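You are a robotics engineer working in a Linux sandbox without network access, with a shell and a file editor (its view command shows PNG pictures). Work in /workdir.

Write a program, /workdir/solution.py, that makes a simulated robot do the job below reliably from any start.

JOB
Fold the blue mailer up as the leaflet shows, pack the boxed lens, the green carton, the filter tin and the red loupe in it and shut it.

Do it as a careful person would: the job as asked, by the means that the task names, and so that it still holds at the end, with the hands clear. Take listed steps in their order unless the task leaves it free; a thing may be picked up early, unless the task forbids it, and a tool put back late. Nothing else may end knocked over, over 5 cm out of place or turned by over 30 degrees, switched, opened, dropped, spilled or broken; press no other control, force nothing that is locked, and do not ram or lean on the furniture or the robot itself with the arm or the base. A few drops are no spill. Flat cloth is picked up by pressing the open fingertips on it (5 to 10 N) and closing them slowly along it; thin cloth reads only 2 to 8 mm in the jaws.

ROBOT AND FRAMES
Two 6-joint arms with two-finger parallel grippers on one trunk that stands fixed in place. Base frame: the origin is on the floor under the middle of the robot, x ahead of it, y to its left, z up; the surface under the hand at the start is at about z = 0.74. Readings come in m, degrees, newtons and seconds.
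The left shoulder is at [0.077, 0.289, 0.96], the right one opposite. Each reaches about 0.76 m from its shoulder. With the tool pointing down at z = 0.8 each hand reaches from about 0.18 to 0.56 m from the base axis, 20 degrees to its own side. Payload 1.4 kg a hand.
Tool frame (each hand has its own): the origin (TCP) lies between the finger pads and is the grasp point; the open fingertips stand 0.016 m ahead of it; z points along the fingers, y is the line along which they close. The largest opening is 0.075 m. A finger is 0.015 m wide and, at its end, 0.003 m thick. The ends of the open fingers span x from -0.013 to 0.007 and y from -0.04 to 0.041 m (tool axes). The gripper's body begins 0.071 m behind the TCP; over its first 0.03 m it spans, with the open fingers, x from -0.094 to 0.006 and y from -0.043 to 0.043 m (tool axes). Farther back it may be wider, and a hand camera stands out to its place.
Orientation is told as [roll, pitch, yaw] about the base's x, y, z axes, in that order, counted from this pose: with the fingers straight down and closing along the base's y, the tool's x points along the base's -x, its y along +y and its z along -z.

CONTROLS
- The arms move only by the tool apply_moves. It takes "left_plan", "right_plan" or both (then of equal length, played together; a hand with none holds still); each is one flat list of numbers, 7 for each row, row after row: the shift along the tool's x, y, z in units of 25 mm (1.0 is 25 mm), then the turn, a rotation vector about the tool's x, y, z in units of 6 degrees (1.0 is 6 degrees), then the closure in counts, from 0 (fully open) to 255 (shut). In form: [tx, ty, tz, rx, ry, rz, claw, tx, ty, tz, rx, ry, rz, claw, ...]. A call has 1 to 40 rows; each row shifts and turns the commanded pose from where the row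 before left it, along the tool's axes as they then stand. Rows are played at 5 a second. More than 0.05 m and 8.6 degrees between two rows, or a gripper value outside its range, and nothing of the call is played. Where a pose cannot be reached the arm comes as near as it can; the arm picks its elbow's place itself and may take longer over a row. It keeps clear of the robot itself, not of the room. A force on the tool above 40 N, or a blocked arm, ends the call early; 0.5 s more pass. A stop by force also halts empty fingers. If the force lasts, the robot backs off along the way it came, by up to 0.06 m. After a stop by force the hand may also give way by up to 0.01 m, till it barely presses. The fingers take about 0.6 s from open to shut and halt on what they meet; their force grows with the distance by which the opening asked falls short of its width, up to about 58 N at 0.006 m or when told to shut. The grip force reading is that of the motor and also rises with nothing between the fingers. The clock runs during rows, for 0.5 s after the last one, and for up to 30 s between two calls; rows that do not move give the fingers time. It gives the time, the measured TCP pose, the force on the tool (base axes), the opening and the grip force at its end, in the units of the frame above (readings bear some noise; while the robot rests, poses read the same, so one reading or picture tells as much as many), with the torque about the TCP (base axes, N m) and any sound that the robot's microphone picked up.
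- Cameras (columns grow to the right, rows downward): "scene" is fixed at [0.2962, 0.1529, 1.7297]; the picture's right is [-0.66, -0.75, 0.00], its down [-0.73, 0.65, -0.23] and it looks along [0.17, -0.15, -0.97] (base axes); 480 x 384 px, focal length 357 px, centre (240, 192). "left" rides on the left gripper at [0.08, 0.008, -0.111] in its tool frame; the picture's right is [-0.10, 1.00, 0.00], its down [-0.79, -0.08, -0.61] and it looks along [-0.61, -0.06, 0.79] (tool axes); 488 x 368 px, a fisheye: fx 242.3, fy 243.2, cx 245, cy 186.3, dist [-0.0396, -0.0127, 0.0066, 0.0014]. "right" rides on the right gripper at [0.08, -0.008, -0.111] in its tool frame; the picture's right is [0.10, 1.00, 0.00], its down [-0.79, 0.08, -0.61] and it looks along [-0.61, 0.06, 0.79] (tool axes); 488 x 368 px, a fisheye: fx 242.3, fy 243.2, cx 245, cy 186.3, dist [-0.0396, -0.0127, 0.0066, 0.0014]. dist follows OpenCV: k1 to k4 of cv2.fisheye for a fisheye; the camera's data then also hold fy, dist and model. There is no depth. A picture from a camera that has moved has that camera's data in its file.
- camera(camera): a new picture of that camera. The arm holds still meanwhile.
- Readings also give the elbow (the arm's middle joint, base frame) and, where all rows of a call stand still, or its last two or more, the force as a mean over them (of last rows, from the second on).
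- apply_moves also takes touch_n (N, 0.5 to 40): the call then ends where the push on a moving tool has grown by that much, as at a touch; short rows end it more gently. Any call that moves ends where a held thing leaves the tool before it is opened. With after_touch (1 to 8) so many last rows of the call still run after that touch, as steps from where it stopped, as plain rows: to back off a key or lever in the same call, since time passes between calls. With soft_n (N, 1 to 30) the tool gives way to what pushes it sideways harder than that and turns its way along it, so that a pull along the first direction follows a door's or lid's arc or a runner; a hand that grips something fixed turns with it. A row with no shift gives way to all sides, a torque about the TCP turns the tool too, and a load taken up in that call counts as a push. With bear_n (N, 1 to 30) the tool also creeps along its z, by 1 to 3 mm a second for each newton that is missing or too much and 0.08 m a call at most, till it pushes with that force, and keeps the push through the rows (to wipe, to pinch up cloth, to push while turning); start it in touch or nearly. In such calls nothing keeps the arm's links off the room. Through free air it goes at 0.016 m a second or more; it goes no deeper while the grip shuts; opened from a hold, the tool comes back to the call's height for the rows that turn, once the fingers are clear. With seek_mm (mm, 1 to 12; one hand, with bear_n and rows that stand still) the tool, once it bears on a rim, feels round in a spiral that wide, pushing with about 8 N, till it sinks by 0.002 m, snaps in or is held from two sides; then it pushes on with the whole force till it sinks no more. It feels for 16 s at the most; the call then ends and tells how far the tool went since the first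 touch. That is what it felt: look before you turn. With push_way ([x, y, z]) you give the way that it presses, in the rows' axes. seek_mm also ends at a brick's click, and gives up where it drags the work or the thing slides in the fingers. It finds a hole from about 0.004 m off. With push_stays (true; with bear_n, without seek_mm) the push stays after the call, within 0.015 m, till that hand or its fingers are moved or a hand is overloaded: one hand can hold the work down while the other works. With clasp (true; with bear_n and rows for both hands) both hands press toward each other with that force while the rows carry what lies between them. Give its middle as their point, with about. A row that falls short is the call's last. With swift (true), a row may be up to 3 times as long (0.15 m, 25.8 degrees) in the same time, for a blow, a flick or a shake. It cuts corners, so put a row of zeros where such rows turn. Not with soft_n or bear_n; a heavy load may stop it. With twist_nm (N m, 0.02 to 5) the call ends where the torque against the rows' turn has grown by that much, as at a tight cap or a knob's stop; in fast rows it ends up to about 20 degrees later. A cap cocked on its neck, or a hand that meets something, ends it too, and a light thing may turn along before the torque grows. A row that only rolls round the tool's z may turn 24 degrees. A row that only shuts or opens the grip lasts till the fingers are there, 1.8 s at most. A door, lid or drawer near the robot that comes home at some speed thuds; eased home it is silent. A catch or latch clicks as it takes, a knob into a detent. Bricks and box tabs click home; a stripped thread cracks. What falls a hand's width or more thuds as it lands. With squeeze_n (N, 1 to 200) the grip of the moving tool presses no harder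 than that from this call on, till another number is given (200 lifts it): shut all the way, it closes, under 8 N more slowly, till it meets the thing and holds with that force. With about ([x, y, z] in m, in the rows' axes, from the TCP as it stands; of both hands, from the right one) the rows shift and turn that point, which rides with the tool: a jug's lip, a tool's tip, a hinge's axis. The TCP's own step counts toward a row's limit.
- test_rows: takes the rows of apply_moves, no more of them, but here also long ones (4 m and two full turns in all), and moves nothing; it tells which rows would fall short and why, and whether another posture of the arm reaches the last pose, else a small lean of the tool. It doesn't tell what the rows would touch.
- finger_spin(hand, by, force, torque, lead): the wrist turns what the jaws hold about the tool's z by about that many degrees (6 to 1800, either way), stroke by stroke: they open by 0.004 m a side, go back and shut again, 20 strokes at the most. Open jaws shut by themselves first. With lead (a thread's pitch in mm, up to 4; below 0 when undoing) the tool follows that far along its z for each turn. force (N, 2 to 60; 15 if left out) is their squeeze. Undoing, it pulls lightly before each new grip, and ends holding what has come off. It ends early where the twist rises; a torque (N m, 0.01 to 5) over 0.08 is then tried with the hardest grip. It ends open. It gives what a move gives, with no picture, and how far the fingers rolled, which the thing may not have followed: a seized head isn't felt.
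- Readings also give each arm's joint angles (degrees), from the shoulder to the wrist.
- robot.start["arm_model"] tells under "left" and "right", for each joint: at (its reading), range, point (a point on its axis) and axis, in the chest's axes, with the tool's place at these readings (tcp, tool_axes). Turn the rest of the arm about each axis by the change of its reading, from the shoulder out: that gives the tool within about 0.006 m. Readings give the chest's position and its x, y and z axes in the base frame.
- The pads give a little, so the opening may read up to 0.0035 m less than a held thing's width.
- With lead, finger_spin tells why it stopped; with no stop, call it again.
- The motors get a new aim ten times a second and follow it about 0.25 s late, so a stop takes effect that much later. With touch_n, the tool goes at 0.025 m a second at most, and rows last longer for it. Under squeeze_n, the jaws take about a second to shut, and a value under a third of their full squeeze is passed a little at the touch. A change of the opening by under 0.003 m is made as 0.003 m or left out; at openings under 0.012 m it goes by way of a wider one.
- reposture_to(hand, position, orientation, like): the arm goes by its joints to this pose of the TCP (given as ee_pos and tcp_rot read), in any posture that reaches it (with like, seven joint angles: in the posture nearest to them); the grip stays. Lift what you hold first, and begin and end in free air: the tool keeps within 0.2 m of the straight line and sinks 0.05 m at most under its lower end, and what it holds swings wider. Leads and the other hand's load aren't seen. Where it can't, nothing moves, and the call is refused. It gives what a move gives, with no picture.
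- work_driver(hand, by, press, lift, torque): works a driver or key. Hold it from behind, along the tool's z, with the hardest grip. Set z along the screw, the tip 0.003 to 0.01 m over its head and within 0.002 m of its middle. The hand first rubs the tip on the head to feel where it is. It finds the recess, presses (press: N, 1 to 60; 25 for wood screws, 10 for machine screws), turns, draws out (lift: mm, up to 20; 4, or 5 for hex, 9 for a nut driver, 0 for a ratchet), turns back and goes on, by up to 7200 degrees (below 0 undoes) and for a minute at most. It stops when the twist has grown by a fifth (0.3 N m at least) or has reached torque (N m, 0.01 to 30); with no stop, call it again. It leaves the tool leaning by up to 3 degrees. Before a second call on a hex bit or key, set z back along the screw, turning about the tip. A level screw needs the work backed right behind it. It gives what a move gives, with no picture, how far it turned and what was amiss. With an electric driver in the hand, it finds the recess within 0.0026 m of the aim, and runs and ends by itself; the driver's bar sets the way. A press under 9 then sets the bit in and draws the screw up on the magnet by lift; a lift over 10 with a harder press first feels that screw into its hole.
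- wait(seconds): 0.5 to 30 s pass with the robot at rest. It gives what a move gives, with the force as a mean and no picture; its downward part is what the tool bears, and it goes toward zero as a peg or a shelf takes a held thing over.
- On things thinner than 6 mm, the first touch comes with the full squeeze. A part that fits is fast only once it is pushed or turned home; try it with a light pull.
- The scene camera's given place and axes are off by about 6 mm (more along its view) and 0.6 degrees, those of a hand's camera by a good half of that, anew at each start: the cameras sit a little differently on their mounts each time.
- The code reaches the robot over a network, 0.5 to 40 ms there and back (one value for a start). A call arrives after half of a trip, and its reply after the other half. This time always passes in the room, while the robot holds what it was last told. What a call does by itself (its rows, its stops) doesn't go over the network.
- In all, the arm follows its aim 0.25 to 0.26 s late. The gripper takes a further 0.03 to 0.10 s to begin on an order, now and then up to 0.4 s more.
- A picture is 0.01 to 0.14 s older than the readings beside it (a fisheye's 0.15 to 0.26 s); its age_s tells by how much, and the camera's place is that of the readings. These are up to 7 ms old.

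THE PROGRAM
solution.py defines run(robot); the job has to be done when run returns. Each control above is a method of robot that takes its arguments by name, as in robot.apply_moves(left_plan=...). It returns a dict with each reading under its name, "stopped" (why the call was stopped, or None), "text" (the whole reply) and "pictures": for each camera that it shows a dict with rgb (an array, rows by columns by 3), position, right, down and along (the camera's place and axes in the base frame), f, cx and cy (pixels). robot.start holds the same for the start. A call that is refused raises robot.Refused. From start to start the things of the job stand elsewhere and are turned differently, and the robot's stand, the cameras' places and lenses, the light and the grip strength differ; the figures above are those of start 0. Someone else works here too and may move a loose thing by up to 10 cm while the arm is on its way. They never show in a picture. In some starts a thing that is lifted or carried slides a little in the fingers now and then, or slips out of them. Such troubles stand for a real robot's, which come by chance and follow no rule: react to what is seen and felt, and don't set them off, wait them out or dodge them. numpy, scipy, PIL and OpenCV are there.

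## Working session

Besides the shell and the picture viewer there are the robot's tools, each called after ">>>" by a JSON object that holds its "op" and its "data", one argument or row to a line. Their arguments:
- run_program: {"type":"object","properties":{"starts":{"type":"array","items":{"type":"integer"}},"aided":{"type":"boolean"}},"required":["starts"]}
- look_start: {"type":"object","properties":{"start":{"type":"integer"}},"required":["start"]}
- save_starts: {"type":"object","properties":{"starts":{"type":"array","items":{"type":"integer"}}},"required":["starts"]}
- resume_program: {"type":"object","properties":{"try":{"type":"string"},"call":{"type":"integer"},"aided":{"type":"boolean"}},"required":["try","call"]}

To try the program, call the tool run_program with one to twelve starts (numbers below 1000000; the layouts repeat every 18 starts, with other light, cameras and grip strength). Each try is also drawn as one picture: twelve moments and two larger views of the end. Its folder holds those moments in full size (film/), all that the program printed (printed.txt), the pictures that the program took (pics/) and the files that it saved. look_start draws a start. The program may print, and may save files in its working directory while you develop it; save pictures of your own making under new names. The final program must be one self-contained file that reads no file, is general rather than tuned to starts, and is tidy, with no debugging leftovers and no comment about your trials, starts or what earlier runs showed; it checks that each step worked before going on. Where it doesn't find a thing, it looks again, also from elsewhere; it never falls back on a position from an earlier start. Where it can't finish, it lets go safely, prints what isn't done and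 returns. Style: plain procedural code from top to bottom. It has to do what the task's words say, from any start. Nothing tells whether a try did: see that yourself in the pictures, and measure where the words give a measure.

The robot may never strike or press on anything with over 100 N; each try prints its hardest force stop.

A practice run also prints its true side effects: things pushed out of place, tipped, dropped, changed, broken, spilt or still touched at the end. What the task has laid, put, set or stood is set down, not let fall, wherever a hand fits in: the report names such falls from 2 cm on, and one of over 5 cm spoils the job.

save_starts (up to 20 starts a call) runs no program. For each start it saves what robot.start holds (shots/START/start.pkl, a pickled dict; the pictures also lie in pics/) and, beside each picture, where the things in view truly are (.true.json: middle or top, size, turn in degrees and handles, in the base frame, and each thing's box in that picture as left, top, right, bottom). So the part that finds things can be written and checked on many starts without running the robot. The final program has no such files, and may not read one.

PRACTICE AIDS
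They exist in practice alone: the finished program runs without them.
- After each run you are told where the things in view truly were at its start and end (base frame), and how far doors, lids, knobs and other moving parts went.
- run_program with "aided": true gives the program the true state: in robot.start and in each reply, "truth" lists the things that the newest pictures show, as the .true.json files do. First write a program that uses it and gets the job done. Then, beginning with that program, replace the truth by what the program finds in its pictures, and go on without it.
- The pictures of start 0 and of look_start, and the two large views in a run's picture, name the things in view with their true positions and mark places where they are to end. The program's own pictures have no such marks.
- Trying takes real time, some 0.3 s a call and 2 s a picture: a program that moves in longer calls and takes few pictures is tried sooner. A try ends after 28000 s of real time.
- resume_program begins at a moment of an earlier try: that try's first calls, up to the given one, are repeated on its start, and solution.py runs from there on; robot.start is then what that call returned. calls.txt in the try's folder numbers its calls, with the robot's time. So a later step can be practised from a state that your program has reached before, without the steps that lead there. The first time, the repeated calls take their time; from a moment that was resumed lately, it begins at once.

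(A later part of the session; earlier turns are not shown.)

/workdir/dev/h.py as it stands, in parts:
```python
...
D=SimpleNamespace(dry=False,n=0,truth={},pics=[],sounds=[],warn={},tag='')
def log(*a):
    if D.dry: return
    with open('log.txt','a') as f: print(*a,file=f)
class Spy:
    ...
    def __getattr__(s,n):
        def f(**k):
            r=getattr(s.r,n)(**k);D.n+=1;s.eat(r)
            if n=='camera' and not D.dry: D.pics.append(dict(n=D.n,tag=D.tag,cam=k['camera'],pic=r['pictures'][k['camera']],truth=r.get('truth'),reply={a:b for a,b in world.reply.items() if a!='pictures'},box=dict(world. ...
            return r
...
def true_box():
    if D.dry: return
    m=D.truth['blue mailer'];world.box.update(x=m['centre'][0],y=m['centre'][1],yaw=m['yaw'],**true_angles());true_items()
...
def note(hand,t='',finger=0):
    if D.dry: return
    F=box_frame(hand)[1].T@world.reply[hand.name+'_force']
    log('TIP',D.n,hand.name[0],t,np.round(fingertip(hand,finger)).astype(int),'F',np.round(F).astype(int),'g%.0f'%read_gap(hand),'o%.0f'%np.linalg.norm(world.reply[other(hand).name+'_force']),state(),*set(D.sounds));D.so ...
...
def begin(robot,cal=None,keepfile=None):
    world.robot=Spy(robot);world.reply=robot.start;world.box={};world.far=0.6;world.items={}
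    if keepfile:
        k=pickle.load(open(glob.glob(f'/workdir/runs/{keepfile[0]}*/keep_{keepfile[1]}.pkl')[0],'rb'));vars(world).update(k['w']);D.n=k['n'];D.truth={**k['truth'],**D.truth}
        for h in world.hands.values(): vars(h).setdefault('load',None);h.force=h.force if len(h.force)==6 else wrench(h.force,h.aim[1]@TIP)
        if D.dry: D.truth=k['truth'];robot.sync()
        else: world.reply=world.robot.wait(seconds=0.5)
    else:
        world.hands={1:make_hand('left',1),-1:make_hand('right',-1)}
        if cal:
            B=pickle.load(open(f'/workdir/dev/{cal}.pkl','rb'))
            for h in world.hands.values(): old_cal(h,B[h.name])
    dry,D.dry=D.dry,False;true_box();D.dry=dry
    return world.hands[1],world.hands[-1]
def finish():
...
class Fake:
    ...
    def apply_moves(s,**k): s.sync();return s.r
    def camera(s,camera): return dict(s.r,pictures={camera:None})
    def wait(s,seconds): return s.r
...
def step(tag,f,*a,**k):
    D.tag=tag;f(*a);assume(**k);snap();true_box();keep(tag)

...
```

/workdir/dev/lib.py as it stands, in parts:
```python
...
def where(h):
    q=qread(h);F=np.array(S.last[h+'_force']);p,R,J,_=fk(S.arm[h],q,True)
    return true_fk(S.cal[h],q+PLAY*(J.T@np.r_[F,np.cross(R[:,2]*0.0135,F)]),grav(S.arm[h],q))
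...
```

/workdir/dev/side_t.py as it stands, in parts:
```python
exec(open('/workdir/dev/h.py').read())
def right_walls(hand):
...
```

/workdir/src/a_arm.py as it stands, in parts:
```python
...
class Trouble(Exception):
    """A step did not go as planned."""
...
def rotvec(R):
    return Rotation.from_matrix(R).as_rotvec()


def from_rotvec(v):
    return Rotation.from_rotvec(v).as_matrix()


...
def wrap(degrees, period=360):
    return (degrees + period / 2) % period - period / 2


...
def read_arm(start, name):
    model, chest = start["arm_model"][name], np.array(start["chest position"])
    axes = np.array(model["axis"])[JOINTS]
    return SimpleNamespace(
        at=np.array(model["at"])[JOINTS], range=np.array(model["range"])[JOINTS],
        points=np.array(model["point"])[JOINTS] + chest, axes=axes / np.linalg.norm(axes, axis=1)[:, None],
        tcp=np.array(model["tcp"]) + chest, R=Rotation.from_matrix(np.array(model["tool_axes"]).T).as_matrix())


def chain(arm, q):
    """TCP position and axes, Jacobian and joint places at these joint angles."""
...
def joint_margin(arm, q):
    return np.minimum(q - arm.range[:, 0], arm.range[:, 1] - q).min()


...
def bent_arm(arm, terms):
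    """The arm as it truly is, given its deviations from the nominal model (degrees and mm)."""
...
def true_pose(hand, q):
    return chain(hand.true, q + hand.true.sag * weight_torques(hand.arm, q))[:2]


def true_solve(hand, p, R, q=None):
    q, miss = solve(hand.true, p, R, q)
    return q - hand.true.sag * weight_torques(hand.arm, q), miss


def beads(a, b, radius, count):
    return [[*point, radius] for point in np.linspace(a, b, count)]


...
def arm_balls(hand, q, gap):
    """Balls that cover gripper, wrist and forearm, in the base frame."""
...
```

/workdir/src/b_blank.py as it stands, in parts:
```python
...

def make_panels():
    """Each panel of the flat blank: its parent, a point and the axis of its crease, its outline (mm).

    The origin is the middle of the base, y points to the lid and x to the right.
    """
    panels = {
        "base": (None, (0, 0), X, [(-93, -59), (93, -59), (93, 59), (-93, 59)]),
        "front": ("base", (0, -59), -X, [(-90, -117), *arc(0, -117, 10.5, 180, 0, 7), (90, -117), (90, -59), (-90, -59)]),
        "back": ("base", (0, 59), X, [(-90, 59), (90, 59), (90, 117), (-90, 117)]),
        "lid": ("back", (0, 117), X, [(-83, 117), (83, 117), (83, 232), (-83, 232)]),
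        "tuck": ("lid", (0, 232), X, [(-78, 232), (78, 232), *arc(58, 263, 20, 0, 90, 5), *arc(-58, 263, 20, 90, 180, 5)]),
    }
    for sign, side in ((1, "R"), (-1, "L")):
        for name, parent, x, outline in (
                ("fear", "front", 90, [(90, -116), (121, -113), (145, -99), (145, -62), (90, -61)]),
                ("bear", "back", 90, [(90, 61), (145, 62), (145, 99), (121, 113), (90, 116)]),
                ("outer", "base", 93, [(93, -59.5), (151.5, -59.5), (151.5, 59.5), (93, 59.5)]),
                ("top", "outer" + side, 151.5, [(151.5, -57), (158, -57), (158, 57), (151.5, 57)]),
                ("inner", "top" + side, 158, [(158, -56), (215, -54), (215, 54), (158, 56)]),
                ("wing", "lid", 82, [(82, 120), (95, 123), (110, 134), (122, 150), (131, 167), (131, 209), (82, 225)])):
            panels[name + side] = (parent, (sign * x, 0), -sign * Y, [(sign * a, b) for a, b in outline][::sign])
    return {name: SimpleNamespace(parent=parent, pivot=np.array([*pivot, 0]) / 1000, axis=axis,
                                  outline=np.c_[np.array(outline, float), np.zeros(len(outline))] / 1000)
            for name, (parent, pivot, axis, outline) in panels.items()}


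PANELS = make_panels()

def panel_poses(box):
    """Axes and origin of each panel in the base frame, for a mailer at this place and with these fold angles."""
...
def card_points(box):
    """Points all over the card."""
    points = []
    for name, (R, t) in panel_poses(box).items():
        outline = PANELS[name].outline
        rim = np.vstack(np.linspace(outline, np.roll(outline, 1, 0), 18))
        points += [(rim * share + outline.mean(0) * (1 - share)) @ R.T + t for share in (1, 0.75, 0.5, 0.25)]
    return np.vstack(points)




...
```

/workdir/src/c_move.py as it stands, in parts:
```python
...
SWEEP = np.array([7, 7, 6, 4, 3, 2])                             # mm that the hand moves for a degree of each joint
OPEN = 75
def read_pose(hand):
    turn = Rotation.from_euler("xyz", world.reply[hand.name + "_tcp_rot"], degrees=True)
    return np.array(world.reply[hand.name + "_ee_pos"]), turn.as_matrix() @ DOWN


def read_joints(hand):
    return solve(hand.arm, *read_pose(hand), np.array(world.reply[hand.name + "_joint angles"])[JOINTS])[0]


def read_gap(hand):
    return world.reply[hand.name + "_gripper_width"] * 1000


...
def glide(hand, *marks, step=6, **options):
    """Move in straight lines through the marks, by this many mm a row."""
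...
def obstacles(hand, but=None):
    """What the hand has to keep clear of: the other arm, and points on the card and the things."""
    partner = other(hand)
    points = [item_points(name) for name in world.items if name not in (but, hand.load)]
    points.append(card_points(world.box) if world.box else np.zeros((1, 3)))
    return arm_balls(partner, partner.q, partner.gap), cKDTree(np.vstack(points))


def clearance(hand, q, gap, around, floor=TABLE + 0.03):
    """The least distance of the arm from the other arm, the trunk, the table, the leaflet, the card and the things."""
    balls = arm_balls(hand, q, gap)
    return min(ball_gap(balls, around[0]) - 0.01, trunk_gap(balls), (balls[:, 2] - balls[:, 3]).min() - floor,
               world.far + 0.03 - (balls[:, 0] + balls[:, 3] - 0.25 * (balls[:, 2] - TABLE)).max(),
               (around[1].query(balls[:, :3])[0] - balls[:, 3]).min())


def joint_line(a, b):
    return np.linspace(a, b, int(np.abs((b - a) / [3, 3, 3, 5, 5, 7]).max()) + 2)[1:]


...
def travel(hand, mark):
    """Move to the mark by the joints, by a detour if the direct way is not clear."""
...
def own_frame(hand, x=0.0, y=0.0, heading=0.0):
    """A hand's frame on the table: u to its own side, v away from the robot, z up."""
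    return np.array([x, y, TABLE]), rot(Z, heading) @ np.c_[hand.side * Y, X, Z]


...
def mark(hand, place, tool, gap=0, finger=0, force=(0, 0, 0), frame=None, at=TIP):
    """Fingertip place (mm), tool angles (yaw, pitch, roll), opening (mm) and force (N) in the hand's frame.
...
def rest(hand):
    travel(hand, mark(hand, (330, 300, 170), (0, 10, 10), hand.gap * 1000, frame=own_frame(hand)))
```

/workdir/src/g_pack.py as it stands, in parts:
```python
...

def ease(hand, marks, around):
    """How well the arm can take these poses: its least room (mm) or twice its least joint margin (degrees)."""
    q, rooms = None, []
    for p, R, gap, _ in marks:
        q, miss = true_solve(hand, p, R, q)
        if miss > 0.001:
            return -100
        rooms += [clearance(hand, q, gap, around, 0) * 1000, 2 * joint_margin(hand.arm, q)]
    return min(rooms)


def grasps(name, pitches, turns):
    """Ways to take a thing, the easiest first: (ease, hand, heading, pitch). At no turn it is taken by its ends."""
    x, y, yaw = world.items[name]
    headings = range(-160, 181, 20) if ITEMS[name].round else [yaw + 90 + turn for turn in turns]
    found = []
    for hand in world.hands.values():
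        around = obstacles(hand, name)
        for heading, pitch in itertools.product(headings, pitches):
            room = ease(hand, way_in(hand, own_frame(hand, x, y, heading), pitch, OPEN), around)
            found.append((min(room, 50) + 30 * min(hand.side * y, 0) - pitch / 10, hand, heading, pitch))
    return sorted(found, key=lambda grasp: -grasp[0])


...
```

```bash
cd /workdir; cat > src/d_see.py <<'EOF'
# ---------------------------------------------------------------- seeing

def look(name):
    """A new picture, with its camera's true place."""
    world.reply = world.robot.camera(camera=name)
    picture = world.reply["pictures"][name]
    R = Rotation.from_matrix(np.c_[picture["right"], picture["down"], picture["along"]]).as_matrix()
    view = SimpleNamespace(
        R=R, t=np.array(picture["position"]), dist=picture.get("dist") if name != "scene" else None,
        focal=np.array([picture["f"], picture.get("fy", picture["f"])]), centre=np.array([picture["cx"], picture["cy"]]),
        rgb=cv2.GaussianBlur(np.float32(picture["rgb"]), (0, 0), 0.6))
    hand = next((hand for hand in world.hands.values() if hand.name == name), None)
    if hand:
        p, R = read_pose(hand)
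        view.q, view.mount = read_joints(hand), (R.T @ view.R, R.T @ (view.t - p))
        view.R, view.t = hand_camera(hand, view)
    else:
        view.R, view.t = nudged(view, world.scene_error)
    balls = np.vstack([blocking_balls(arm, read_joints(arm), read_gap(arm) / 1000) for arm in world.hands.values()])
    view.balls = balls[np.linalg.norm(balls[:, :3] - view.t, axis=1) > 0.09]
    view.blue = (view.rgb[..., 2] - view.rgb[..., 0]) / (view.rgb.sum(2) + 30)
    return view


def hand_camera(hand, view):
    p, R = true_pose(hand, view.q)
    return R @ hand.true.mount_turn @ view.mount[0], p + R @ (view.mount[1] + hand.true.mount_shift)


def nudged(view, error):
    """The camera's axes and place after a small turn (degrees) and shift (mm)."""
    return from_rotvec(np.radians(error[:3])) @ view.R, view.t + error[3:] / 1000


def blocking_balls(hand, q, gap):
    joints = chain(hand.true, q)[3]
    return np.vstack([arm_balls(hand, q, gap), beads(joints[1], joints[2], 0.055, 6)]) + [0, 0, 0, 0.004]


def sight(eye, balls, points):
    """By how much the lines from the eye to the points miss the balls."""
    rays = (points - eye) / np.linalg.norm(points - eye, axis=1)[:, None]
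    along = np.clip(rays @ (balls[:, :3] - eye).T, 0, np.linalg.norm(points - eye, axis=1)[:, None])
    return (np.sqrt(np.maximum(((balls[:, :3] - eye) ** 2).sum(1) - along ** 2, 0)) - balls[:, 3]).min(1)


def project(view, points, pose=None):
    R, t = pose or (view.R, view.t)
    local = (points - t) @ R
    if view.dist is None:
        return view.centre + view.focal * local[..., :2] / local[..., 2:]
    aside = np.linalg.norm(local[..., :2], axis=-1, keepdims=True) + 1e-9
    angle = np.minimum(np.arctan2(aside, local[..., 2:]), 1.6)
    return view.centre + view.focal * local[..., :2] / aside * angle * np.polyval([*view.dist[::-1], 1], angle ** 2)


def sample(image, pixels, outside=np.nan):
    """The image's values at these pixels."""
    if image.ndim == 3:
        return np.stack([sample(image[..., k], pixels, outside) for k in range(image.shape[2])], -1)
    return map_coordinates(image, [pixels[..., 1], pixels[..., 0]], order=1, cval=outside)


def visible(view, points):
    pixels = project(view, points)
    framed = (np.abs(pixels - view.centre) < view.centre - 4).all(1)
    if view.dist is not None:
        framed &= np.linalg.norm(pixels - view.centre, axis=1) < 235
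    return framed & (sight(view.t, view.balls, points) > 0)


def descend(errors, x, spread, rounds, scale=np.inf):
    """Least squares with a prior round zero; errors beyond the scale count less. Gives the fit and its covariance."""
    for _ in range(rounds):
        r = errors(x)
        J = np.column_stack([(errors(x + step) - r) / step.sum() for step in np.diag(spread) / 100])
        weighted = J.T / (1 + (r / scale) ** 2)
        covariance = np.linalg.inv(weighted @ J + np.diag(spread ** -2.0))
        x = x - covariance @ (weighted @ r + x / spread ** 2)
    return x, covariance


def paint(shape, loops):
    """A picture of the filled loops."""
    image = np.zeros(shape[:2], np.uint8)
    for loop in loops:
        cv2.fillPoly(image, [np.int32(loop * 16)], 255, cv2.LINE_AA, 4)
    return np.float32(image) / 255


def card_rims(box, eye):
    """For each panel, points round the face that is turned to the eye."""
    return [PANELS[name].rim @ R.T + t + 0.0015 * R[:, 2] * np.tanh(300 * (eye - t) @ R[:, 2])
            for name, (R, t) in panel_poses(box).items()]


def find_edges(view, pixels, normals, reach):
    """How far out along its normal the blue card ends at each pixel; nan where no such edge is seen."""
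    offsets = np.arange(-reach - 2.5, reach + 2.6, 0.5)
    lines = pixels[:, None] + offsets[:, None] * normals[:, None]
    blue, colour = sample(view.blue, lines), sample(view.rgb, lines)
    light = colour.mean(2)
    fall = np.nan_to_num(blue[:, :-10] - blue[:, 10:]) * (light[:, 10:] > np.maximum(0.9 * light[:, :-10], 40))
    first = (fall * np.exp(-(offsets[5:-5] / reach) ** 2 / 3)).argmax(1)
    across = np.take_along_axis(colour, (first[:, None] + np.arange(11))[..., None], 1)
    change = across[:, -1] - across[:, 0]
    outer = np.einsum("nsc,nc->ns", across - across[:, :1], change) / ((change ** 2).sum(1)[:, None] + 1e-6)
    found = offsets[first] + 0.5 * ((1 - np.clip(outer, 0, 1)).sum(1) - 0.5)
    return np.where(fall[np.arange(len(first)), first] > 0.06, found, np.nan)


def fit_outline(view, scene, spread, reaches):
    """Fit the card's outline to the picture. scene(x) gives the mailer and the camera's pose for the unknowns x.

    Gives x, its covariance, and the count and the share of the outline's points that then lie on an edge.
    """
    def rims(x):
        box, pose = scene(x)
        points = card_rims(box, pose[1])
        return np.vstack(points), [project(view, rim, pose) for rim in points]

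    x = np.zeros(len(spread))
    for reach in reaches:
        points, loops = rims(x)
        pixels, card = np.vstack(loops), paint(view.rgb.shape, loops)
        normals = np.vstack([np.roll(loop, 1, 0) - np.roll(loop, -1, 0) for loop in loops]) @ [[0, 1], [-1, 0]]
        normals /= np.linalg.norm(normals, axis=1)[:, None] + 1e-9
        sides = [np.max([sample(card, pixels + way * far * normals, 1) for far in (2, 3.5, 5)], 0) > 0.3 for way in (1, -1)]
        normals[sides[0]] *= -1
        outline = np.flatnonzero((sides[0] != sides[1]) & visible(view, points))
        found = find_edges(view, pixels[outline], normals[outline], reach)
        used, found = outline[np.isfinite(found)], found[np.isfinite(found)]
        noise = max(reach / 4, 0.6)

        def errors(x):
            return (((np.vstack(rims(x)[1]) - pixels)[used] * normals[used]).sum(1) - found) / noise

        x, covariance = descend(errors, x, spread, 3, 1)
    hits = (np.abs(errors(x)) * noise < 1).sum()
    return x, covariance, hits, hits / max(len(outline), 1)


def table_grid(pitch):
    """Points all over the table's top, as rows along x and columns along y."""
    xs, ys = np.meshgrid(np.arange(0.05, 0.85, pitch), np.arange(-0.7, 0.65, pitch), indexing="ij")
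    return np.dstack([xs, ys, np.full_like(xs, TABLE)])


def search_mailer(view, box):
    """The place and turn at which a mailer that is folded like this one best covers the blue in the picture."""
    pitch, half = 0.005, 64
    grid = table_grid(pitch)
    seen = visible(view, grid.reshape(-1, 3)).reshape(grid.shape[:2])
    blue = sample(view.blue, project(view, grid), 0)
    votes = seen * np.clip((blue - np.median(blue[seen])) / 0.09 - 1, -1, 1)
    votes, best = np.pad(np.float32(votes), half), (-np.inf,)
    for yaw in range(-180, 180, 4):
        rims = card_rims(dict(box, x=0.4, y=0, yaw=yaw), view.t)
        shadows = [view.t + (rim - view.t) * (view.t[2] - TABLE) / (view.t[2] - rim[:, 2:]) for rim in rims]
        shape = paint((2 * half + 1,) * 2, [(shadow[:, 1::-1] - [0, 0.4]) / pitch + half for shadow in shadows])
        scores = cv2.matchTemplate(votes, shape, cv2.TM_CCORR) / shape.sum()
        best = max(best, (scores.max(), *grid.reshape(-1, 3)[scores.argmax(), :2], yaw))
    return dict(box, x=best[1], y=best[2], yaw=best[3])


def fit_mailer(view, box, loose, shift=8, reaches=(8, 5, 3, 2)):
    """The mailer as the picture shows it, and the share of its outline that fits. loose: the spread of each fold angle."""
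    names, spread = ["x", "y", "yaw", *loose], np.array([shift / 1000, shift / 1000, shift / 2, *loose.values()])

    def scene(x):
        return dict(box, **{name: box.get(name, 0) + change for name, change in zip(names, x)}), (view.R, view.t)

    x, _, hits, share = fit_outline(view, scene, spread, reaches)
    return scene(x)[0], share if hits > 40 else 0
EOF
cat > src/e_start.py <<'EOF'
# ---------------------------------------------------------------- measuring the arms

def choose_rest(hand):
    """A waiting pose in which the arm leaves the scene camera a view of the work."""
    eye = np.array(world.robot.start["pictures"]["scene"]["position"])
    work = np.array([(x, y, TABLE) for x in np.linspace(0.2, 0.6, 5) for y in np.linspace(-0.27, 0.27, 7)])
    poses = []
    for out in range(15, 76, 15):
        frame = own_frame(hand, 0.06, 0.3 * hand.side, out * hand.side)
        pose = mark(hand, (0, 250, 170), (0, 10, 0), frame=frame)[:2]
        free = sight(eye, blocking_balls(hand, true_solve(hand, *pose)[0], 0), work) > 0.01
        poses.append((free.sum() - out / 15, pose))
    hand.rest = max(poses, key=lambda pose: pose[0])[1]


def survey_poses(hand, count):
    """Poses all over the work place from which the hand's camera sees the flat mailer, in a short order."""
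    chance, around, poses = np.random.default_rng(1), obstacles(hand), []
    middle = card_points(world.box).mean(0)
    for _ in range(3000):
        place = chance.uniform((-80, 290, 55), (220, 500, 150))
        tool = chance.uniform((-30, -15, -30), (110, 50, 50))
        pose = mark(hand, place, tool, OPEN, frame=own_frame(hand))
        toward = pose[1].T @ (middle - pose[0]) - [0.08, 0, -0.111]
        if len(poses) < count and toward @ [-0.61, 0, 0.79] > 0.65 * np.linalg.norm(toward):
            q, miss = true_solve(hand, *pose[:2])
            if miss < 1e-4 and joint_margin(hand.arm, q) > 8 and clearance(hand, q, OPEN / 1000, around) > 0.025:
                poses.append((q, pose))
    q, order = hand.q, []
    while poses:
        q, pose = poses.pop(np.argmin([np.linalg.norm((q - pose[0]) * SWEEP) for pose in poses]))
        order.append(pose)
    return order


def fit_camera(view, spread, reaches):
    """How far the camera is off, to judge by the flat mailer's outline."""
    return fit_outline(view, lambda x: (world.box, nudged(view, x)), np.repeat(spread, 3), reaches)


def survey(hand):
    """Pictures of the flat mailer from many poses, each with the camera's pose that it shows."""
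    views = []
    for pose in survey_poses(hand, 22):
        travel(hand, pose)
        glide(hand, pose, pose)
        view = look(hand.name)
        error, covariance, hits, share = fit_camera(view, (3.0, 10.0), (30, 30, 20, 12, 8, 5, 3, 3))
        print('view', hits, round(share, 2), error)
        if hits > 60 and share > 0.6:
            view.shown = nudged(view, error)
            view.weight = np.linalg.cholesky(np.linalg.inv(covariance + np.diag(np.repeat([0.15, 0.6], 3) ** 2))).T
            views.append(view)
    rest(hand)
    return views


def calibrate(views):
    """Fit both arms and the mailer's place to the surveys."""
    origin = np.array([world.box["x"], world.box["y"], 0])

    def errors(x):
        turn, shift, rows = rot(Z, x[2]), np.r_[x[:2], 0], []
        for hand, terms in zip(world.hands.values(), x[3:].reshape(2, -1)):
            hand.true = bent_arm(hand.arm, terms)
            for view in views[hand.name]:
                R, t = hand_camera(hand, view)
                off = np.r_[np.degrees(rotvec(turn @ view.shown[0] @ R.T)), (turn @ (view.shown[1] - origin) + origin + shift - t) * 1000]
                rows.append(view.weight @ off)
        return np.concatenate(rows)

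    spread = np.r_[0.01, 0.01, 1, BEND_SPREAD, BEND_SPREAD]
    x = descend(errors, descend(errors, 0 * spread, spread, 2)[0], spread, 2, 2.5)[0]
    misfit = np.median(np.abs(errors(x)))
    print('cal', misfit, x[:3], x[3:9], x[63:69])
    for name, change in zip(("x", "y", "yaw"), x):
        world.box[name] += change
    for hand in world.hands.values():
        hand.aim = true_pose(hand, hand.q)
    return misfit


def measure_robot():
    """Find the flat mailer, and use its known outline to measure the arms and the cameras."""
    for hand in world.hands.values():
        choose_rest(hand)
        rest(hand)
    view = look("scene")
    world.box, share = fit_mailer(view, search_mailer(view, {}), {})
    print('blank', world.box, share)
    world.far = max(world.far, card_points(world.box)[:, 0].max())
    calibrate({hand.name: survey(hand) for hand in world.hands.values()})
    world.scene_error, _, hits, share = fit_camera(look("scene"), (0.6, 6.0), (8, 5, 3, 2))
    print('scene', world.scene_error, hits, share)
EOF
python3 - <<'EOF'
p='/workdir/src/b_blank.py';s=open(p).read()
a=s.index('    return {name: SimpleNamespace(parent');b=s.index('PANELS = make_panels')
s=s[:a]+'''    return {name: SimpleNamespace(parent=parent, pivot=np.array([*pivot, 0]) / 1000, axis=axis, rim=rim_points(outline, 5))
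            for name, (parent, pivot, axis, outline) in panels.items()}


'''+s[b:]
s=s.replace('def make_panels():','''def rim_points(corners, step):
    """Points (m) round a flat outline (mm), about this many mm apart."""
    corners = np.c_[np.array(corners), np.zeros(len(corners))]
    return np.vstack([np.linspace(a, b, int(np.linalg.norm(b - a) / step) + 1, endpoint=False)
                      for a, b in zip(corners, np.roll(corners, -1, 0))]) / 1000


def make_panels():''')
s=s.replace('''        outline = PANELS[name].outline
        rim = np.vstack(np.linspace(outline, np.roll(outline, 1, 0), 18))
        points += [(rim * share + outline.mean(0) * (1 - share)) @ R.T + t for share in (1, 0.75, 0.5, 0.25)]''','''        rim = PANELS[name].rim
        points += [(rim * share + rim.mean(0) * (1 - share)) @ R.T + t for share in (1, 0.75, 0.5, 0.25)]''')
open(p,'w').write(s)
p='/workdir/src/c_move.py';s=open(p).read()
s=s.replace('''    travel(hand, mark(hand, (330, 300, 170), (0, 10, 10), hand.gap * 1000, frame=own_frame(hand)))''','''    travel(hand, (*hand.rest, hand.gap, np.zeros(6)))''')
s=s.replace('''               world.far + 0.03 - (balls[:, 0] + balls[:, 3] - 0.25 * (balls[:, 2] - TABLE)).max(),''','''               (np.maximum(world.far + 0.03 + 0.25 * (balls[:, 2] - TABLE) - balls[:, 0], np.abs(balls[:, 1]) - 0.35) - balls[:, 3]).min(),''')
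open(p,'w').write(s)
p='/workdir/dev/h.py';s=open(p).read()
s=s.replace("world.far=0.6;world.items={}","world.far=0.6;world.items={};world.scene_error=np.zeros(6)")
s=s.replace("    dry,D.dry=D.dry,False;true_box();D.dry=dry\n","    for h in world.hands.values(): choose_rest(h)\n    if cal or keepfile: dry,D.dry=D.dry,False;true_box();D.dry=dry\n")
s=s.replace("return dict(s.r,pictures={camera:None})","return dict(s.r,pictures=s.start['pictures'])")
s=s.replace("    if D.dry:\n        from scipy","    if D.dry and world.box:\n        from scipy")
s+='''
def overlay(view,box,pose=None,k=2):
    o=cv2.resize(np.uint8(view.rgb),None,fx=k,fy=k,interpolation=cv2.INTER_CUBIC)
    for rim in card_rims(box,view.t): cv2.polylines(o,[np.int32((project(view,rim,pose)+.5)*k*16-8)],True,(255,255,0),1,cv2.LINE_AA,4)
    return o
def mont(ims,n=4,W=1440,path='/tmp/v.png'):
    w=W//n;h=int(w*ims[0].shape[0]/ims[0].shape[1]);ims=[cv2.resize(i,(w,h),interpolation=cv2.INTER_AREA) for i in ims];ims+=[ims[0]*0]*(-len(ims)%n)
    cv2.imwrite(path,np.vstack([np.hstack(ims[i:i+n]) for i in range(0,len(ims),n)])[...,::-1])
'''
open(p,'w').write(s)
EOF
cat > /tmp/t.py <<'EOF'
exec(open('/workdir/dev/h.py').read())
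import time
for n in range(18):
    F=Fake(n);L,R=begin(F);v=look('scene');t0=time.time();b=search_mailer(v,{});t1=time.time();b2,s=fit_mailer(v,b,{})
    m=[t for t in F.start['truth'] if t['name']=='blue mailer']
    m=m[0] if m else dict(centre=[0,0],yaw=0)
    print(n,[(round((k['x']-m['centre'][0])*1e3),round((k['y']-m['centre'][1])*1e3),round(wrap(k['yaw']-m['yaw']),1)) for k in (b,b2)],round(s,2),round(t1-t0,1),round(time.time()-t1,1),[h.rest[0].round(2) for h in (L,R)])
EOF
python3 /tmp/t.py 2>&1 | sed 's/np.float64//g; s/array//g'
```

```text
0 [(1, 9, 2.0), (2, 7, (0.7))] 0.88 0.4 0.0 [([0.3 , 0.37, 0.92]), ([ 0.3 , -0.37,  0.92])]
1 [(9, -9, -1.0), (6, -10, (-0.6))] 0.98 0.3 0.0 [([0.3 , 0.37, 0.92]), ([ 0.13, -0.54,  0.92])]
2 [(-3, 4, 1.0), (-4, 7, (-0.9))] 0.89 0.3 0.0 [([0.3 , 0.37, 0.92]), ([ 0.3 , -0.37,  0.92])]
3 [(4, -1, 1.0), (0, 0, (-0.4))] 0.99 0.3 0.0 [([0.3 , 0.37, 0.92]), ([ 0.3 , -0.37,  0.92])]
4 [(7, 1, -2.0), (8, 1, (-0.6))] 0.84 0.3 0.0 [([0.3 , 0.37, 0.92]), ([ 0.3 , -0.37,  0.92])]
5 [(1, 3, 2.0), (2, 6, (0.5))] 0.99 0.3 0.0 [([0.3 , 0.37, 0.92]), ([ 0.3 , -0.37,  0.92])]
6 [(-3, 7, 1.0), (-4, 2, (0.2))] 0.98 0.4 0.0 [([0.3 , 0.37, 0.92]), ([ 0.3 , -0.37,  0.92])]
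7 [(4, 0, -2.0), (4, 3, (-0.6))] 0.99 0.3 0.0 [([0.3 , 0.37, 0.92]), ([ 0.3 , -0.37,  0.92])]
8 [(-6, -6, -2.0), (-7, -6, (-1.2))] 0.91 0.3 0.0 [([0.3 , 0.37, 0.92]), ([ 0.3 , -0.37,  0.92])]
9 [(12, 9, 0.0), (9, 8, (0.1))] 0.92 0.3 0.0 [([0.3 , 0.37, 0.92]), ([ 0.3 , -0.37,  0.92])]
10 [(-17, -2, 2.0), (-16, 1, (0.5))] 0.6 0.3 0.0 [([0.3 , 0.37, 0.92]), ([ 0.3 , -0.37,  0.92])]
11 [(-6, 20, 1.0), (-3, 16, (0.0))] 0.79 0.3 0.0 [([0.3 , 0.37, 0.92]), ([ 0.3 , -0.37,  0.92])]
12 [(-1, 5, 1.0), (-2, 1, (-0.3))] 0.8 0.4 0.0 [([0.3 , 0.37, 0.92]), ([ 0.3 , -0.37,  0.92])]
13 [(0, -5, 1.0), (-3, -3, (-0.0))] 0.99 0.3 0.0 [([0.3 , 0.37, 0.92]), ([ 0.3 , -0.37,  0.92])]
14 [(28, 7, 0.0), (25, 8, (0.4))] 0.94 0.3 0.0 [([0.3 , 0.37, 0.92]), ([ 0.3 , -0.37,  0.92])]
15 [(16, -11, 1.0), (16, -9, (0.4))] 0.93 0.3 0.0 [([0.3 , 0.37, 0.92]), ([ 0.3 , -0.37,  0.92])]
16 [(12, -2, 1.0), (13, 2, (-0.1))] 0.97 0.3 0.0 [([0.3 , 0.37, 0.92]), ([ 0.28, -0.43,  0.92])]
17 [(0, 2, -2.0), (-2, 3, (-0.8))] 0.92 0.3 0.0 [([0.3 , 0.37, 0.92]), ([ 0.28, -0.43,  0.92])]
```

```bash
cd /workdir; python3 - <<'EOF'
p='/workdir/src/d_see.py';s=open(p).read()
a=s.index('    balls = np.vstack([blocking_balls');b=s.index('def hand_camera')
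s=s[:a]+'''    balls = [blocking_balls(arm, read_joints(arm), read_gap(arm) / 1000) for arm in world.hands.values()]
    view.free = free_pixels(view, np.vstack(balls))
    view.blue = (view.rgb[..., 2] - view.rgb[..., 0]) / (view.rgb.sum(2) + 30)
    return view


'''+s[b:]
a=s.index('def sight');b=s.index('def project')
s=s[:a]+'''def free_pixels(view, balls):
    """1 where the picture is not hidden by these balls, else 0."""
    free = np.zeros(view.rgb.shape[:2], np.float32)
    free[4:-4, 4:-4] = 1
    if view.dist is not None:
        free *= np.linalg.norm(np.dstack(np.indices(free.shape))[..., ::-1] - view.centre, axis=2) < 235
    depths = (balls[:, :3] - view.t) @ view.R[:, 2]
    for ball, depth in zip(balls, depths):
        if depth > 0.06:
            radius = view.focal[0] * ball[3] / (depth if view.dist is None else np.linalg.norm(ball[:3] - view.t))
            cv2.circle(free, np.int32(project(view, ball[:3])), int(radius + 1.5), 0, -1)
    return free


'''+s[b:]
a=s.index('def visible');b=s.index('def descend')
s=s[:a]+s[b:]
a=s.index('def fit_outline');
s=s[:a]+'''def fit_outline(view, scene, spread, reaches):
    """Fit the card's outline to the picture. scene(x) gives the mailer and the camera's pose for the unknowns x.

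    Gives x, its covariance, and the count and the share of the outline's points that then lie on an edge.
    """
    x = np.zeros(len(spread))
    for reach in reaches:
        loops = card_loops(view, *scene(x))
        pixels, card = np.vstack(loops), paint(view.rgb.shape, loops)
        normals = np.vstack([np.roll(loop, 1, 0) - np.roll(loop, -1, 0) for loop in loops]) @ [[0, 1], [-1, 0]]
        normals /= np.linalg.norm(normals, axis=1)[:, None] + 1e-9
        sides = [np.max([sample(card, pixels + way * far * normals, 1) for far in (2, 3.5, 5)], 0) > 0.3 for way in (1, -1)]
        normals[sides[0]] *= -1
        outline = np.flatnonzero((sides[0] != sides[1]) & (sample(view.free, pixels, 0) > 0.9))
        found = find_edges(view, pixels[outline], normals[outline], reach)
        used, found = outline[np.isfinite(found)], found[np.isfinite(found)]
        noise = max(reach / 4, 0.6)

        def errors(x):
            return (((np.vstack(card_loops(view, *scene(x))) - pixels)[used] * normals[used]).sum(1) - found) / noise

        x, covariance = descend(errors, x, spread, 3, 1)
    hits = (np.abs(errors(x)) * noise < 1).sum()
    return x, covariance, hits, hits / max(len(outline), 1)


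def table_grid(pitch):
    """Points all over the table's top, as rows along x and columns along y."""
    xs, ys = np.meshgrid(np.arange(0.05, 0.9, pitch), np.arange(-0.7, 0.65, pitch), indexing="ij")
    return np.dstack([xs, ys, np.full_like(xs, TABLE)])


def blue_votes(view):
    """For each pixel 1 if it is as blue as the card, -1 if it is not, and 0 if it is hidden."""
    pixels = project(view, table_grid(0.02)[12:30, 15:55])
    table = np.median(sample(view.blue, pixels[sample(view.free, pixels, 0) > 0.9]))
    return np.clip((view.blue - table) / 0.08 - 1, -1, 1) * view.free


def search_mailer(view, box):
    """The place and turn at which a mailer that is folded like this one best covers the blue in the picture."""
    pitch, half = 0.005, 64
    grid = table_grid(pitch)
    votes, best = np.pad(sample(blue_votes(view), project(view, grid), 0), half), (-np.inf,)
    for yaw in range(-180, 180, 4):
        rims = card_rims(dict(box, x=0.4, y=0, yaw=yaw), view.t)
        shadows = [view.t + (rim - view.t) * (view.t[2] - TABLE) / (view.t[2] - rim[:, 2:]) for rim in rims]
        shape = paint((2 * half + 1,) * 2, [(shadow[:, 1::-1] - [0, 0.4]) / pitch + half for shadow in shadows])
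        scores = cv2.matchTemplate(np.float32(votes), shape, cv2.TM_CCORR)
        best = max(best, (scores.max(), *grid.reshape(-1, 3)[scores.argmax(), :2], yaw))
    return dict(box, x=best[1], y=best[2], yaw=best[3])


def scan_mailer(view, box, spreads):
    """Try the unknowns one by one for the values at which the mailer best covers the blue."""
    votes, box, first = blue_votes(view), dict(box), box

    def score(name, change):
        trial = dict(box, **{name: first.get(name, 0) + change * spreads[name]})
        return (paint(votes.shape, card_loops(view, trial)) * votes).sum() - 6 * change ** 2

    for name in [*spreads] * 2:
        box[name] = first.get(name, 0) + spreads[name] * max(np.linspace(-3, 3, 19), key=lambda change: score(name, change))
    return box


def fit_mailer(view, box, loose, shift=8):
    """The mailer as the picture shows it, and the share of its outline that fits.

    loose gives the spread of the fold angles that may have changed, shift that of the place in mm.
    """
    spreads = dict(x=shift / 1000, y=shift / 1000, yaw=shift / 2, **loose)
    box = scan_mailer(view, box, spreads)

    def scene(x):
        return dict(box, **{name: box[name] + change for name, change in zip(spreads, x)}), (view.R, view.t)

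    x, _, hits, share = fit_outline(view, scene, np.array([*spreads.values()], float), (5, 3, 2, 2))
    return scene(x)[0], share if hits > 40 else 0


def find_leaflet(view):
    """How far away the leaflet's foot is, to judge by the nearest of its blue drawings."""
    grid = table_grid(0.005)
    card = cv2.dilate(paint(view.rgb.shape, card_loops(view, world.box)), np.ones((7, 7)))
    blue = sample(blue_votes(view) - card, project(view, grid), 0) > 0.3
    blue = cv2.erode(np.uint8(blue & (np.abs(grid[..., 1]) < 0.3) & (grid[..., 0] > 0.58)), np.ones((5, 7)))
    return grid[blue > 0, 0].min() - 0.04 if blue.any() else 0.6
'''
s=s.replace('def find_edges','''def card_loops(view, box, pose=None):
    """The panels' outlines in the picture."""
    pose = pose or (view.R, view.t)
    return [project(view, rim, pose) for rim in card_rims(box, pose[1])]


def find_edges''')
open(p,'w').write(s)
p='/workdir/src/e_start.py';s=open(p).read()
s=s.replace("def choose_rest(hand):","def choose_rest(hand, view):").replace('''    eye = np.array(world.robot.start["pictures"]["scene"]["position"])\n''','')
s=s.replace("free = sight(eye, blocking_balls(hand, true_solve(hand, *pose)[0], 0), work) > 0.01","free = sample(free_pixels(view, blocking_balls(hand, true_solve(hand, *pose)[0], 0)), project(view, work), 0)")
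s=s.replace('''    for hand in world.hands.values():
        choose_rest(hand)
''','''    view = look("scene")
    for hand in world.hands.values():
        choose_rest(hand, view)
''')
s=s.replace("world.far = max(world.far, card_points(world.box)[:, 0].max())","world.far = find_leaflet(view)")
s=s.replace("np.r_[0.01, 0.01, 1,","np.r_[0.012, 0.012, 1,")
s=s.replace('''hits, share)
''','''hits, share)
    world.far = max(find_leaflet(look("scene")), card_points(world.box)[:, 0].max())
''') if False else s
open(p,'w').write(s)
p='/workdir/dev/h.py';s=open(p).read()
s=s.replace("    for h in world.hands.values(): choose_rest(h)\n","    if (cal or keepfile) and not hasattr(world.hands[1],'rest'): v=look('scene');[choose_rest(h,v) for h in world.hands.values()]\n")
open(p,'w').write(s)
EOF
cat > /tmp/t.py <<'EOF'
exec(open('/workdir/dev/h.py').read())
import time
T=[]
for n in range(18):
    F=Fake(n);L,R=begin(F);v=look('scene');t0=time.time();b=search_mailer(v,{});t1=time.time();b2,s=fit_mailer(v,b,{});t2=time.time();world.box=b2;far=find_leaflet(v)
    m=[t for t in F.start['truth'] if t['name']=='blue mailer'][0]
    [choose_rest(h,v) for h in (L,R)]
    print(n,[(round((k['x']-m['centre'][0])*1e3),round((k['y']-m['centre'][1])*1e3),round(wrap(k['yaw']-m['yaw']),1)) for k in (b2,)],round(s,2),round(t2-t1,1),round(far,3),card_points(b2)[:,0].max().round(3),[h.rest[0][1].round(2) for h in (L,R)])
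    g=table_grid(.004)[::-1,::-1];px=project(v,g);im=np.uint8(sample(v.rgb*(.5+.5*v.free[...,None]),px,0));im[np.abs(g[...,0]-far)<.002]=(255,0,0);im[np.abs(g[...,0]-far+.42)<.002]=(255,255,0);T.append(im)
mont(T,4,1360)
EOF
python3 /tmp/t.py 2>&1 | sed 's/np.float64//g; s/array//g'
```

```text
0 [(2, 7, (0.6))] 0.86 0.2 0.69 0.691 [(0.37), (-0.37)]
1 [(6, -10, (-0.6))] 0.98 0.2 0.635 0.639 [(0.37), (-0.54)]
2 [(-4, 7, (-0.9))] 0.93 0.2 0.605 0.601 [(0.37), (-0.37)]
3 [(0, 0, (-0.4))] 0.99 0.2 0.725 0.688 [(0.37), (-0.37)]
4 [(8, 1, (-0.6))] 0.84 0.2 0.66 0.594 [(0.37), (-0.37)]
5 [(2, 6, (0.5))] 1.0 0.2 0.75 0.69 [(0.37), (-0.37)]
6 [(-4, 2, (0.2))] 0.99 0.1 0.645 0.639 [(0.37), (-0.37)]
7 [(4, 3, (-0.6))] 0.99 0.1 0.635 0.633 [(0.37), (-0.37)]
8 [(-4, -19, (-0.9))] 0.47 0.1 0.6 0.656 [(0.37), (-0.37)]
9 [(9, 8, (0.1))] 0.9 0.1 0.66 0.64 [(0.37), (-0.37)]
10 [(-16, 1, (0.5))] 0.61 0.1 0.695 0.65 [(0.37), (-0.37)]
11 [(-3, 16, (-0.0))] 0.8 0.1 0.735 0.624 [(0.37), (-0.37)]
12 [(-2, 1, (-0.3))] 0.8 0.1 0.66 0.555 [(0.37), (-0.37)]
13 [(-3, -3, (-0.0))] 0.99 0.1 0.645 0.609 [(0.37), (-0.37)]
14 [(25, 8, (0.4))] 0.95 0.1 0.725 0.672 [(0.37), (-0.37)]
15 [(16, -9, (0.4))] 0.93 0.1 0.77 0.713 [(0.37), (-0.37)]
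16 [(13, 2, (-0.1))] 0.98 0.2 0.74 0.751 [(0.37), (-0.43)]
17 [(-2, 3, (-0.8))] 0.93 0.2 0.78 0.727 [(0.37), (-0.43)]
```

View /tmp/v.png

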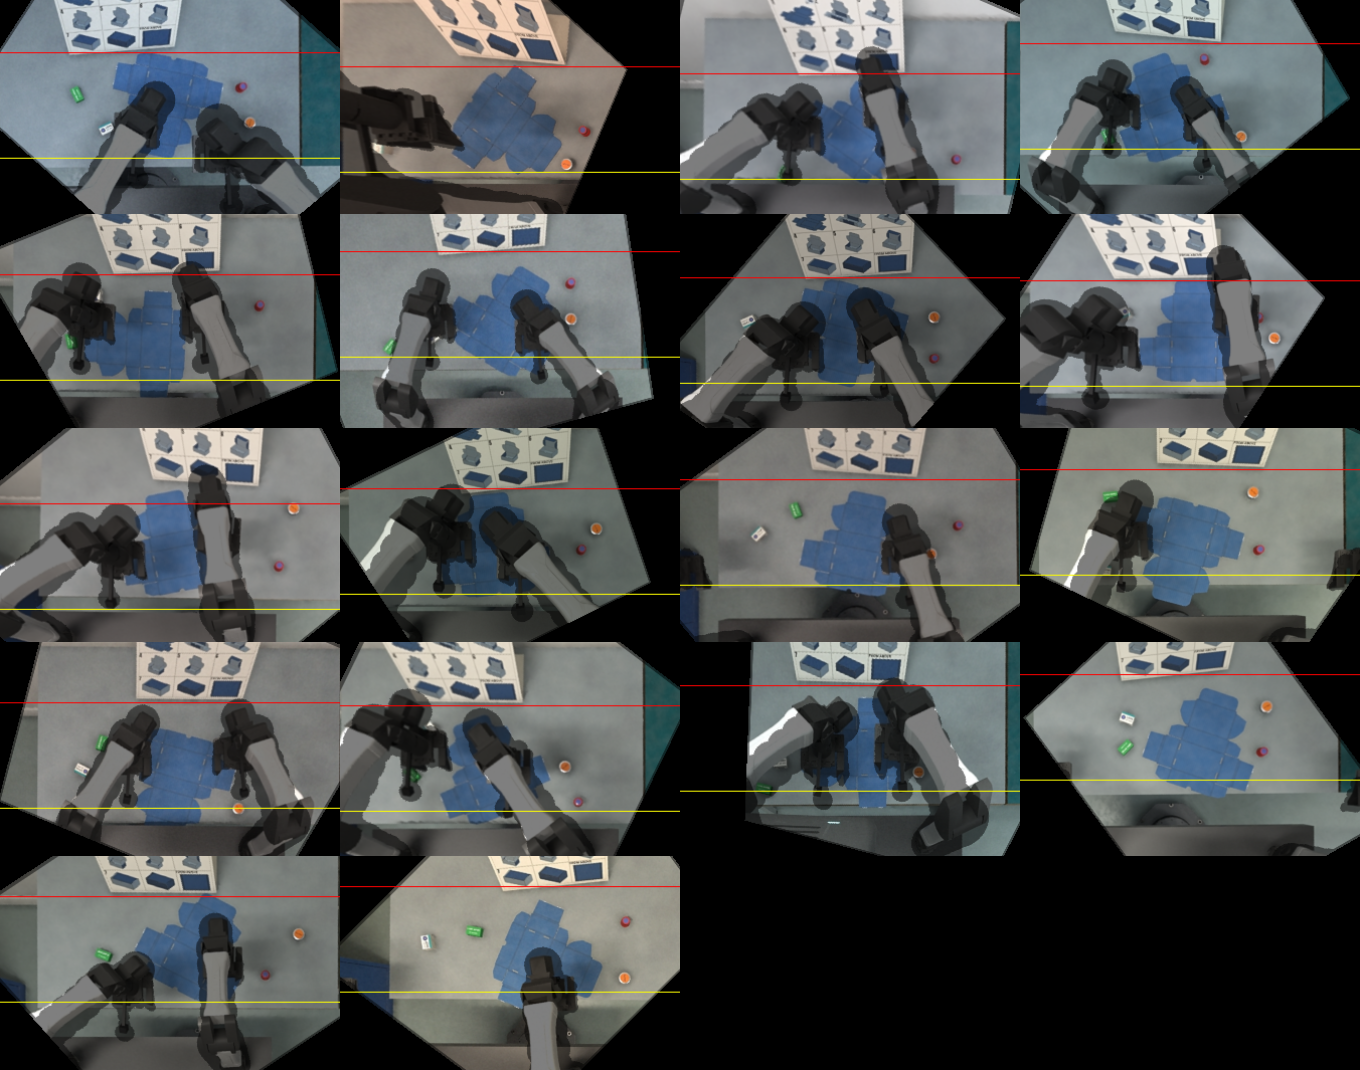

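```bash
cd /workdir; cat > src/e_tpush.py <<'EOF'
# ---------------------------------------------------------------- sliding the flat mailer into place
# Places on the table are complex numbers here: x + iy.

FRICTION_CENTRE, FRICTION_RADIUS = 0.045j, 0.135
CORNERS = np.array([(side * x + 1j * y) / 1000 for side in (1, -1)
                    for x, y in ((70, 283), (131, 209), (218, 55), (218, -55), (135, -112), (90, -117))])


def make_pushes():
    """Pushes on the edges, in the mailer's frame: the fingertip's way, and the shift and turn that the mailer makes."""
    edges = [(0, 283, -90), (45, 283, -90), (78, 252, 180), (108, 216.5, -108), (131, 188, 180), (145, 82, 180), (195, 55, -90),
             (215, 0, 180), (195, -55, 90), (145, -82, 180), (75, -117, 90), (35, -117, 90)]
    edges += [(-x, y, 180 - inward) for x, y, inward in edges if x]
    ways, shifts, turns = [], [], []
    for (x, y, inward), aside, length in itertools.product(edges, (-20, 0, 20), (0.015, 0.03, 0.05, 0.08, 0.12, 0.17, 0.23)):
        normal, force = np.exp(1j * np.radians([inward, inward + aside]))
        place = (x + 1j * y) / 1000
        moment = (np.conj(place - FRICTION_CENTRE) * force).imag + 1e-6
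        pole = FRICTION_CENTRE + 1j * force * FRICTION_RADIUS ** 2 / moment
        spins = np.exp(1j * np.linspace(0, np.sign(moment) * length / abs(place - pole), 9))
        ways.append([place - 0.018 * normal, *(pole + (place - 0.003 * normal - pole) * spins)])
        shifts.append(pole - pole * spins[-1])
        turns.append(spins[-1])
    return np.array(ways), np.array(shifts), np.array(turns)


def off_station(place, spin):
    """How far the mailer is from lying with its lid to the left or right, in units of what is allowed."""
    x = np.clip(0.39, world.far - 0.36, world.far - 0.24)
    goals = ((x - 0.02j, np.exp(-0.18j)), (x + 0.02j, -np.exp(0.18j)))
    return np.min([np.hypot(np.abs(place - goal) / 0.018, np.angle(spin / facing) / 0.09) for goal, facing in goals], 0)


def plan_pushes():
    """First pushes of the best series that bring the mailer to its station: each is the fingertip's way."""
    ways, shifts, turns = make_pushes()
    place, spin = np.array([world.box["x"] + 1j * world.box["y"]]), np.exp(1j * np.radians([world.box["yaw"]]))
    start, things = place + spin * ways, np.array([x + 1j * y for x, y, _ in world.items.values()])
    far = max(world.far, (place + spin * CORNERS).real.max() + 0.005)
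    spent, first, found = np.zeros(1), None, []
    for _ in range(5):
        tips = place[:, None, None] + spin[:, None, None] * ways[:, ::3]
        place, spin = (place[:, None] + spin[:, None] * shifts).ravel(), np.outer(spin, turns).ravel()
        spent = (spent[:, None] + 1 + 5 * np.abs(ways[:, -1] - ways[:, 1])).ravel()
        first = np.arange(len(ways)) if first is None else np.repeat(first, len(ways))
        tips, corners = tips.reshape(len(place), -1), place[:, None] + spin[:, None] * CORNERS
        reach = np.min([np.abs(tips - 0.06 - 0.3j * side).max(1) for side in (1, -1)], 0)
        allowed = (reach < 0.56) & (tips.real.min(1) > max(world.far - 0.42, 0.2)) & (tips.real.max(1) < world.far - 0.02)
        allowed &= (corners.real.min(1) > 0.15) & (corners.real.max(1) < far)
        allowed &= (place + spin * FRICTION_CENTRE).real > world.far - 0.38
        for thing in things:
            allowed &= np.abs(np.c_[tips, corners] - thing).min(1) > 0.05
        off = off_station(place, spin)
        best = np.argsort(np.where(allowed, spent + off, np.inf))[:min(allowed.sum(), 400)]
        place, spin, spent, first = place[best], spin[best], spent[best], first[best]
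        found += zip(spent + 2 * np.maximum(off[best], 0.4), first)
    return [start[index] for index in dict.fromkeys(index for _, index in sorted(found))]


def push_along(way):
    """Move the shut fingertips along this way on the table. Tells whether an arm could do so."""
    options = []
    for hand in world.hands.values():
        around = obstacles(hand)
        bearing = np.degrees(np.angle(way.mean() - 0.06 - 0.3j * hand.side))
        for turn, pitch in itertools.product((0, 45, -45, 90, -90), (20, 30, 42)):
            marks = [mark(hand, (0, 0, z), (0, pitch, 0), frame=own_frame(hand, tip.real, tip.imag, bearing + turn))
                     for tip, z in [(way[0], 50), *((tip, -1) for tip in way), (way[-1], 50)]]
            raised = [(p + 0.03 * Z, *others) for p, *others in marks[1:-1:3]]
            options.append((min(ease(hand, raised, around), 22) - abs(turn) / 20 - abs(pitch - 25) / 10, hand, marks))
    room, hand, marks = max(options, key=lambda option: option[0])
    if room < 10:
        return False
    travel(hand, marks[0])
    glide(hand, *marks[1:], step=10)
    note(hand, 'pushed')
    rest(hand)
    return True


def station_mailer():
    for _ in range(14):
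        off = off_station(world.box["x"] + 1j * world.box["y"], np.exp(1j * np.radians(world.box["yaw"])))
        print('off', round(off, 1), world.box)
        if off < 1:
            return
        if not any(map(push_along, plan_pushes()[:20])):
            raise Trouble("no push brings the mailer into place")
        view = look("scene")
        world.box, share = fit_mailer(view, search_mailer(view, {}), {})
    raise Trouble("the mailer does not come into place")
EOF
python3 - <<'EOF'
import re
s=open('/workdir/src/g_pack.py').read();a=s.index('def ease');b=s.index('def grasps');e=s[a:b];open('/workdir/src/g_pack.py','w').write(s[:a]+s[b:])
s=open('/workdir/src/c_move.py').read();a=s.index('def joint_line');open('/workdir/src/c_move.py','w').write(s[:a]+e+s[a:])
EOF
cat > /tmp/t.py <<'EOF'
exec(open('/workdir/dev/h.py').read())
import time
FAR=[.69,.635,.605,.725,.66,.75,.645,.635,.66,.66,.695,.735,.66,.645,.725,.77,.74,.78]
W,SH,TU=make_pushes()
for n in range(18):
    F=Fake(n);L,R=begin(F);v=look('scene');[choose_rest(h,v) for h in (L,R)];rest(L);rest(R)
    m=[t for t in F.start['truth'] if t['name']=='blue mailer'][0];world.far=FAR[n]
    z=complex(*m['centre'][:2]);s=np.exp(1j*np.radians(m['yaw']));out=[];t0=time.time();D.warn={};D.tag=n
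    for k in range(10):
        world.box=dict(x=z.real,y=z.imag,yaw=np.degrees(np.angle(s)))
        if off_station(z,s)<1: break
        P=plan_pushes()
        for j,w in enumerate(P[:20]):
            if push_along(w): break
        else: out.append('NONE');break
        i=np.abs(z+s*W-w).max(1).argmin();z,s=z+s*SH[i],s*TU[i];out.append(f'{j}:{abs(w[-1]-w[1])*1e3:.0f}>{np.degrees(np.angle(s)):.0f}')
    print(n,m['yaw'],*out,np.round(z,3),round(time.time()-t0),{k[1:]:v[0] for k,v in D.warn.items() if k[2] in('trunk','other','joint','miss')})
EOF
python3 /tmp/t.py 2>&1 | sed 's/np.float64//g; s/array//g'
```

```text
0 78.0 0:119>56 0:226>12 0:120>-9 (0.384-0.023j) 5 {}
1 145.0 0:120>168 0:80>-177 0:30>-172 (0.391+0.019j) 5 {}
2 -125.0 0:80>-140 0:119>-164 0:30>-169 (0.377+0.021j) 4 {('l', 'trunk'): 8}
3 -69.0 0:80>-55 0:119>-33 0:120>-12 (0.393-0.021j) 4 {}
4 -2.0 0:50>-5 0:30>-10 (0.387-0.024j) 3 {}
5 -122.0 0:120>-143 0:30>-149 0:119>-171 (0.388+0.014j) 5 {}
6 75.0 0:225>33 0:120>10 0:120>-8 (0.391-0.026j) 4 {}
7 -90.0 1:119>-66 0:168>-34 0:119>-12 (0.388-0.021j) 4 {}
8 -78.0 0:119>-54 0:225>-12 (0.39-0.014j) 3 {}
9 -84.0 0:225>-42 0:169>-12 (0.397-0.028j) 5 {}
10 -102.0 0:168>-134 0:227>-172 (0.39+0.03j) 6 {}
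11 75.0 0:120>54 0:169>21 0:169>-9 (0.386-0.028j) 6 {}
12 75.0 0:227>34 0:80>19 0:169>-11 (0.384-0.015j) 5 {}
13 -69.0 0:225>-27 0:120>-12 (0.396-0.011j) 3 {}
14 0.0 0:120>-8 (0.394-0.012j) 1 {}
15 -109.0 0:119>-131 0:169>-161 0:50>-170 (0.407+0.015j) 4 {}
16 -117.0 0:169>-147 0:120>-167 (0.39+0.012j) 3 {}
17 158.0 0:50>163 0:228>-168 (0.421+0.023j) 3 {}
```

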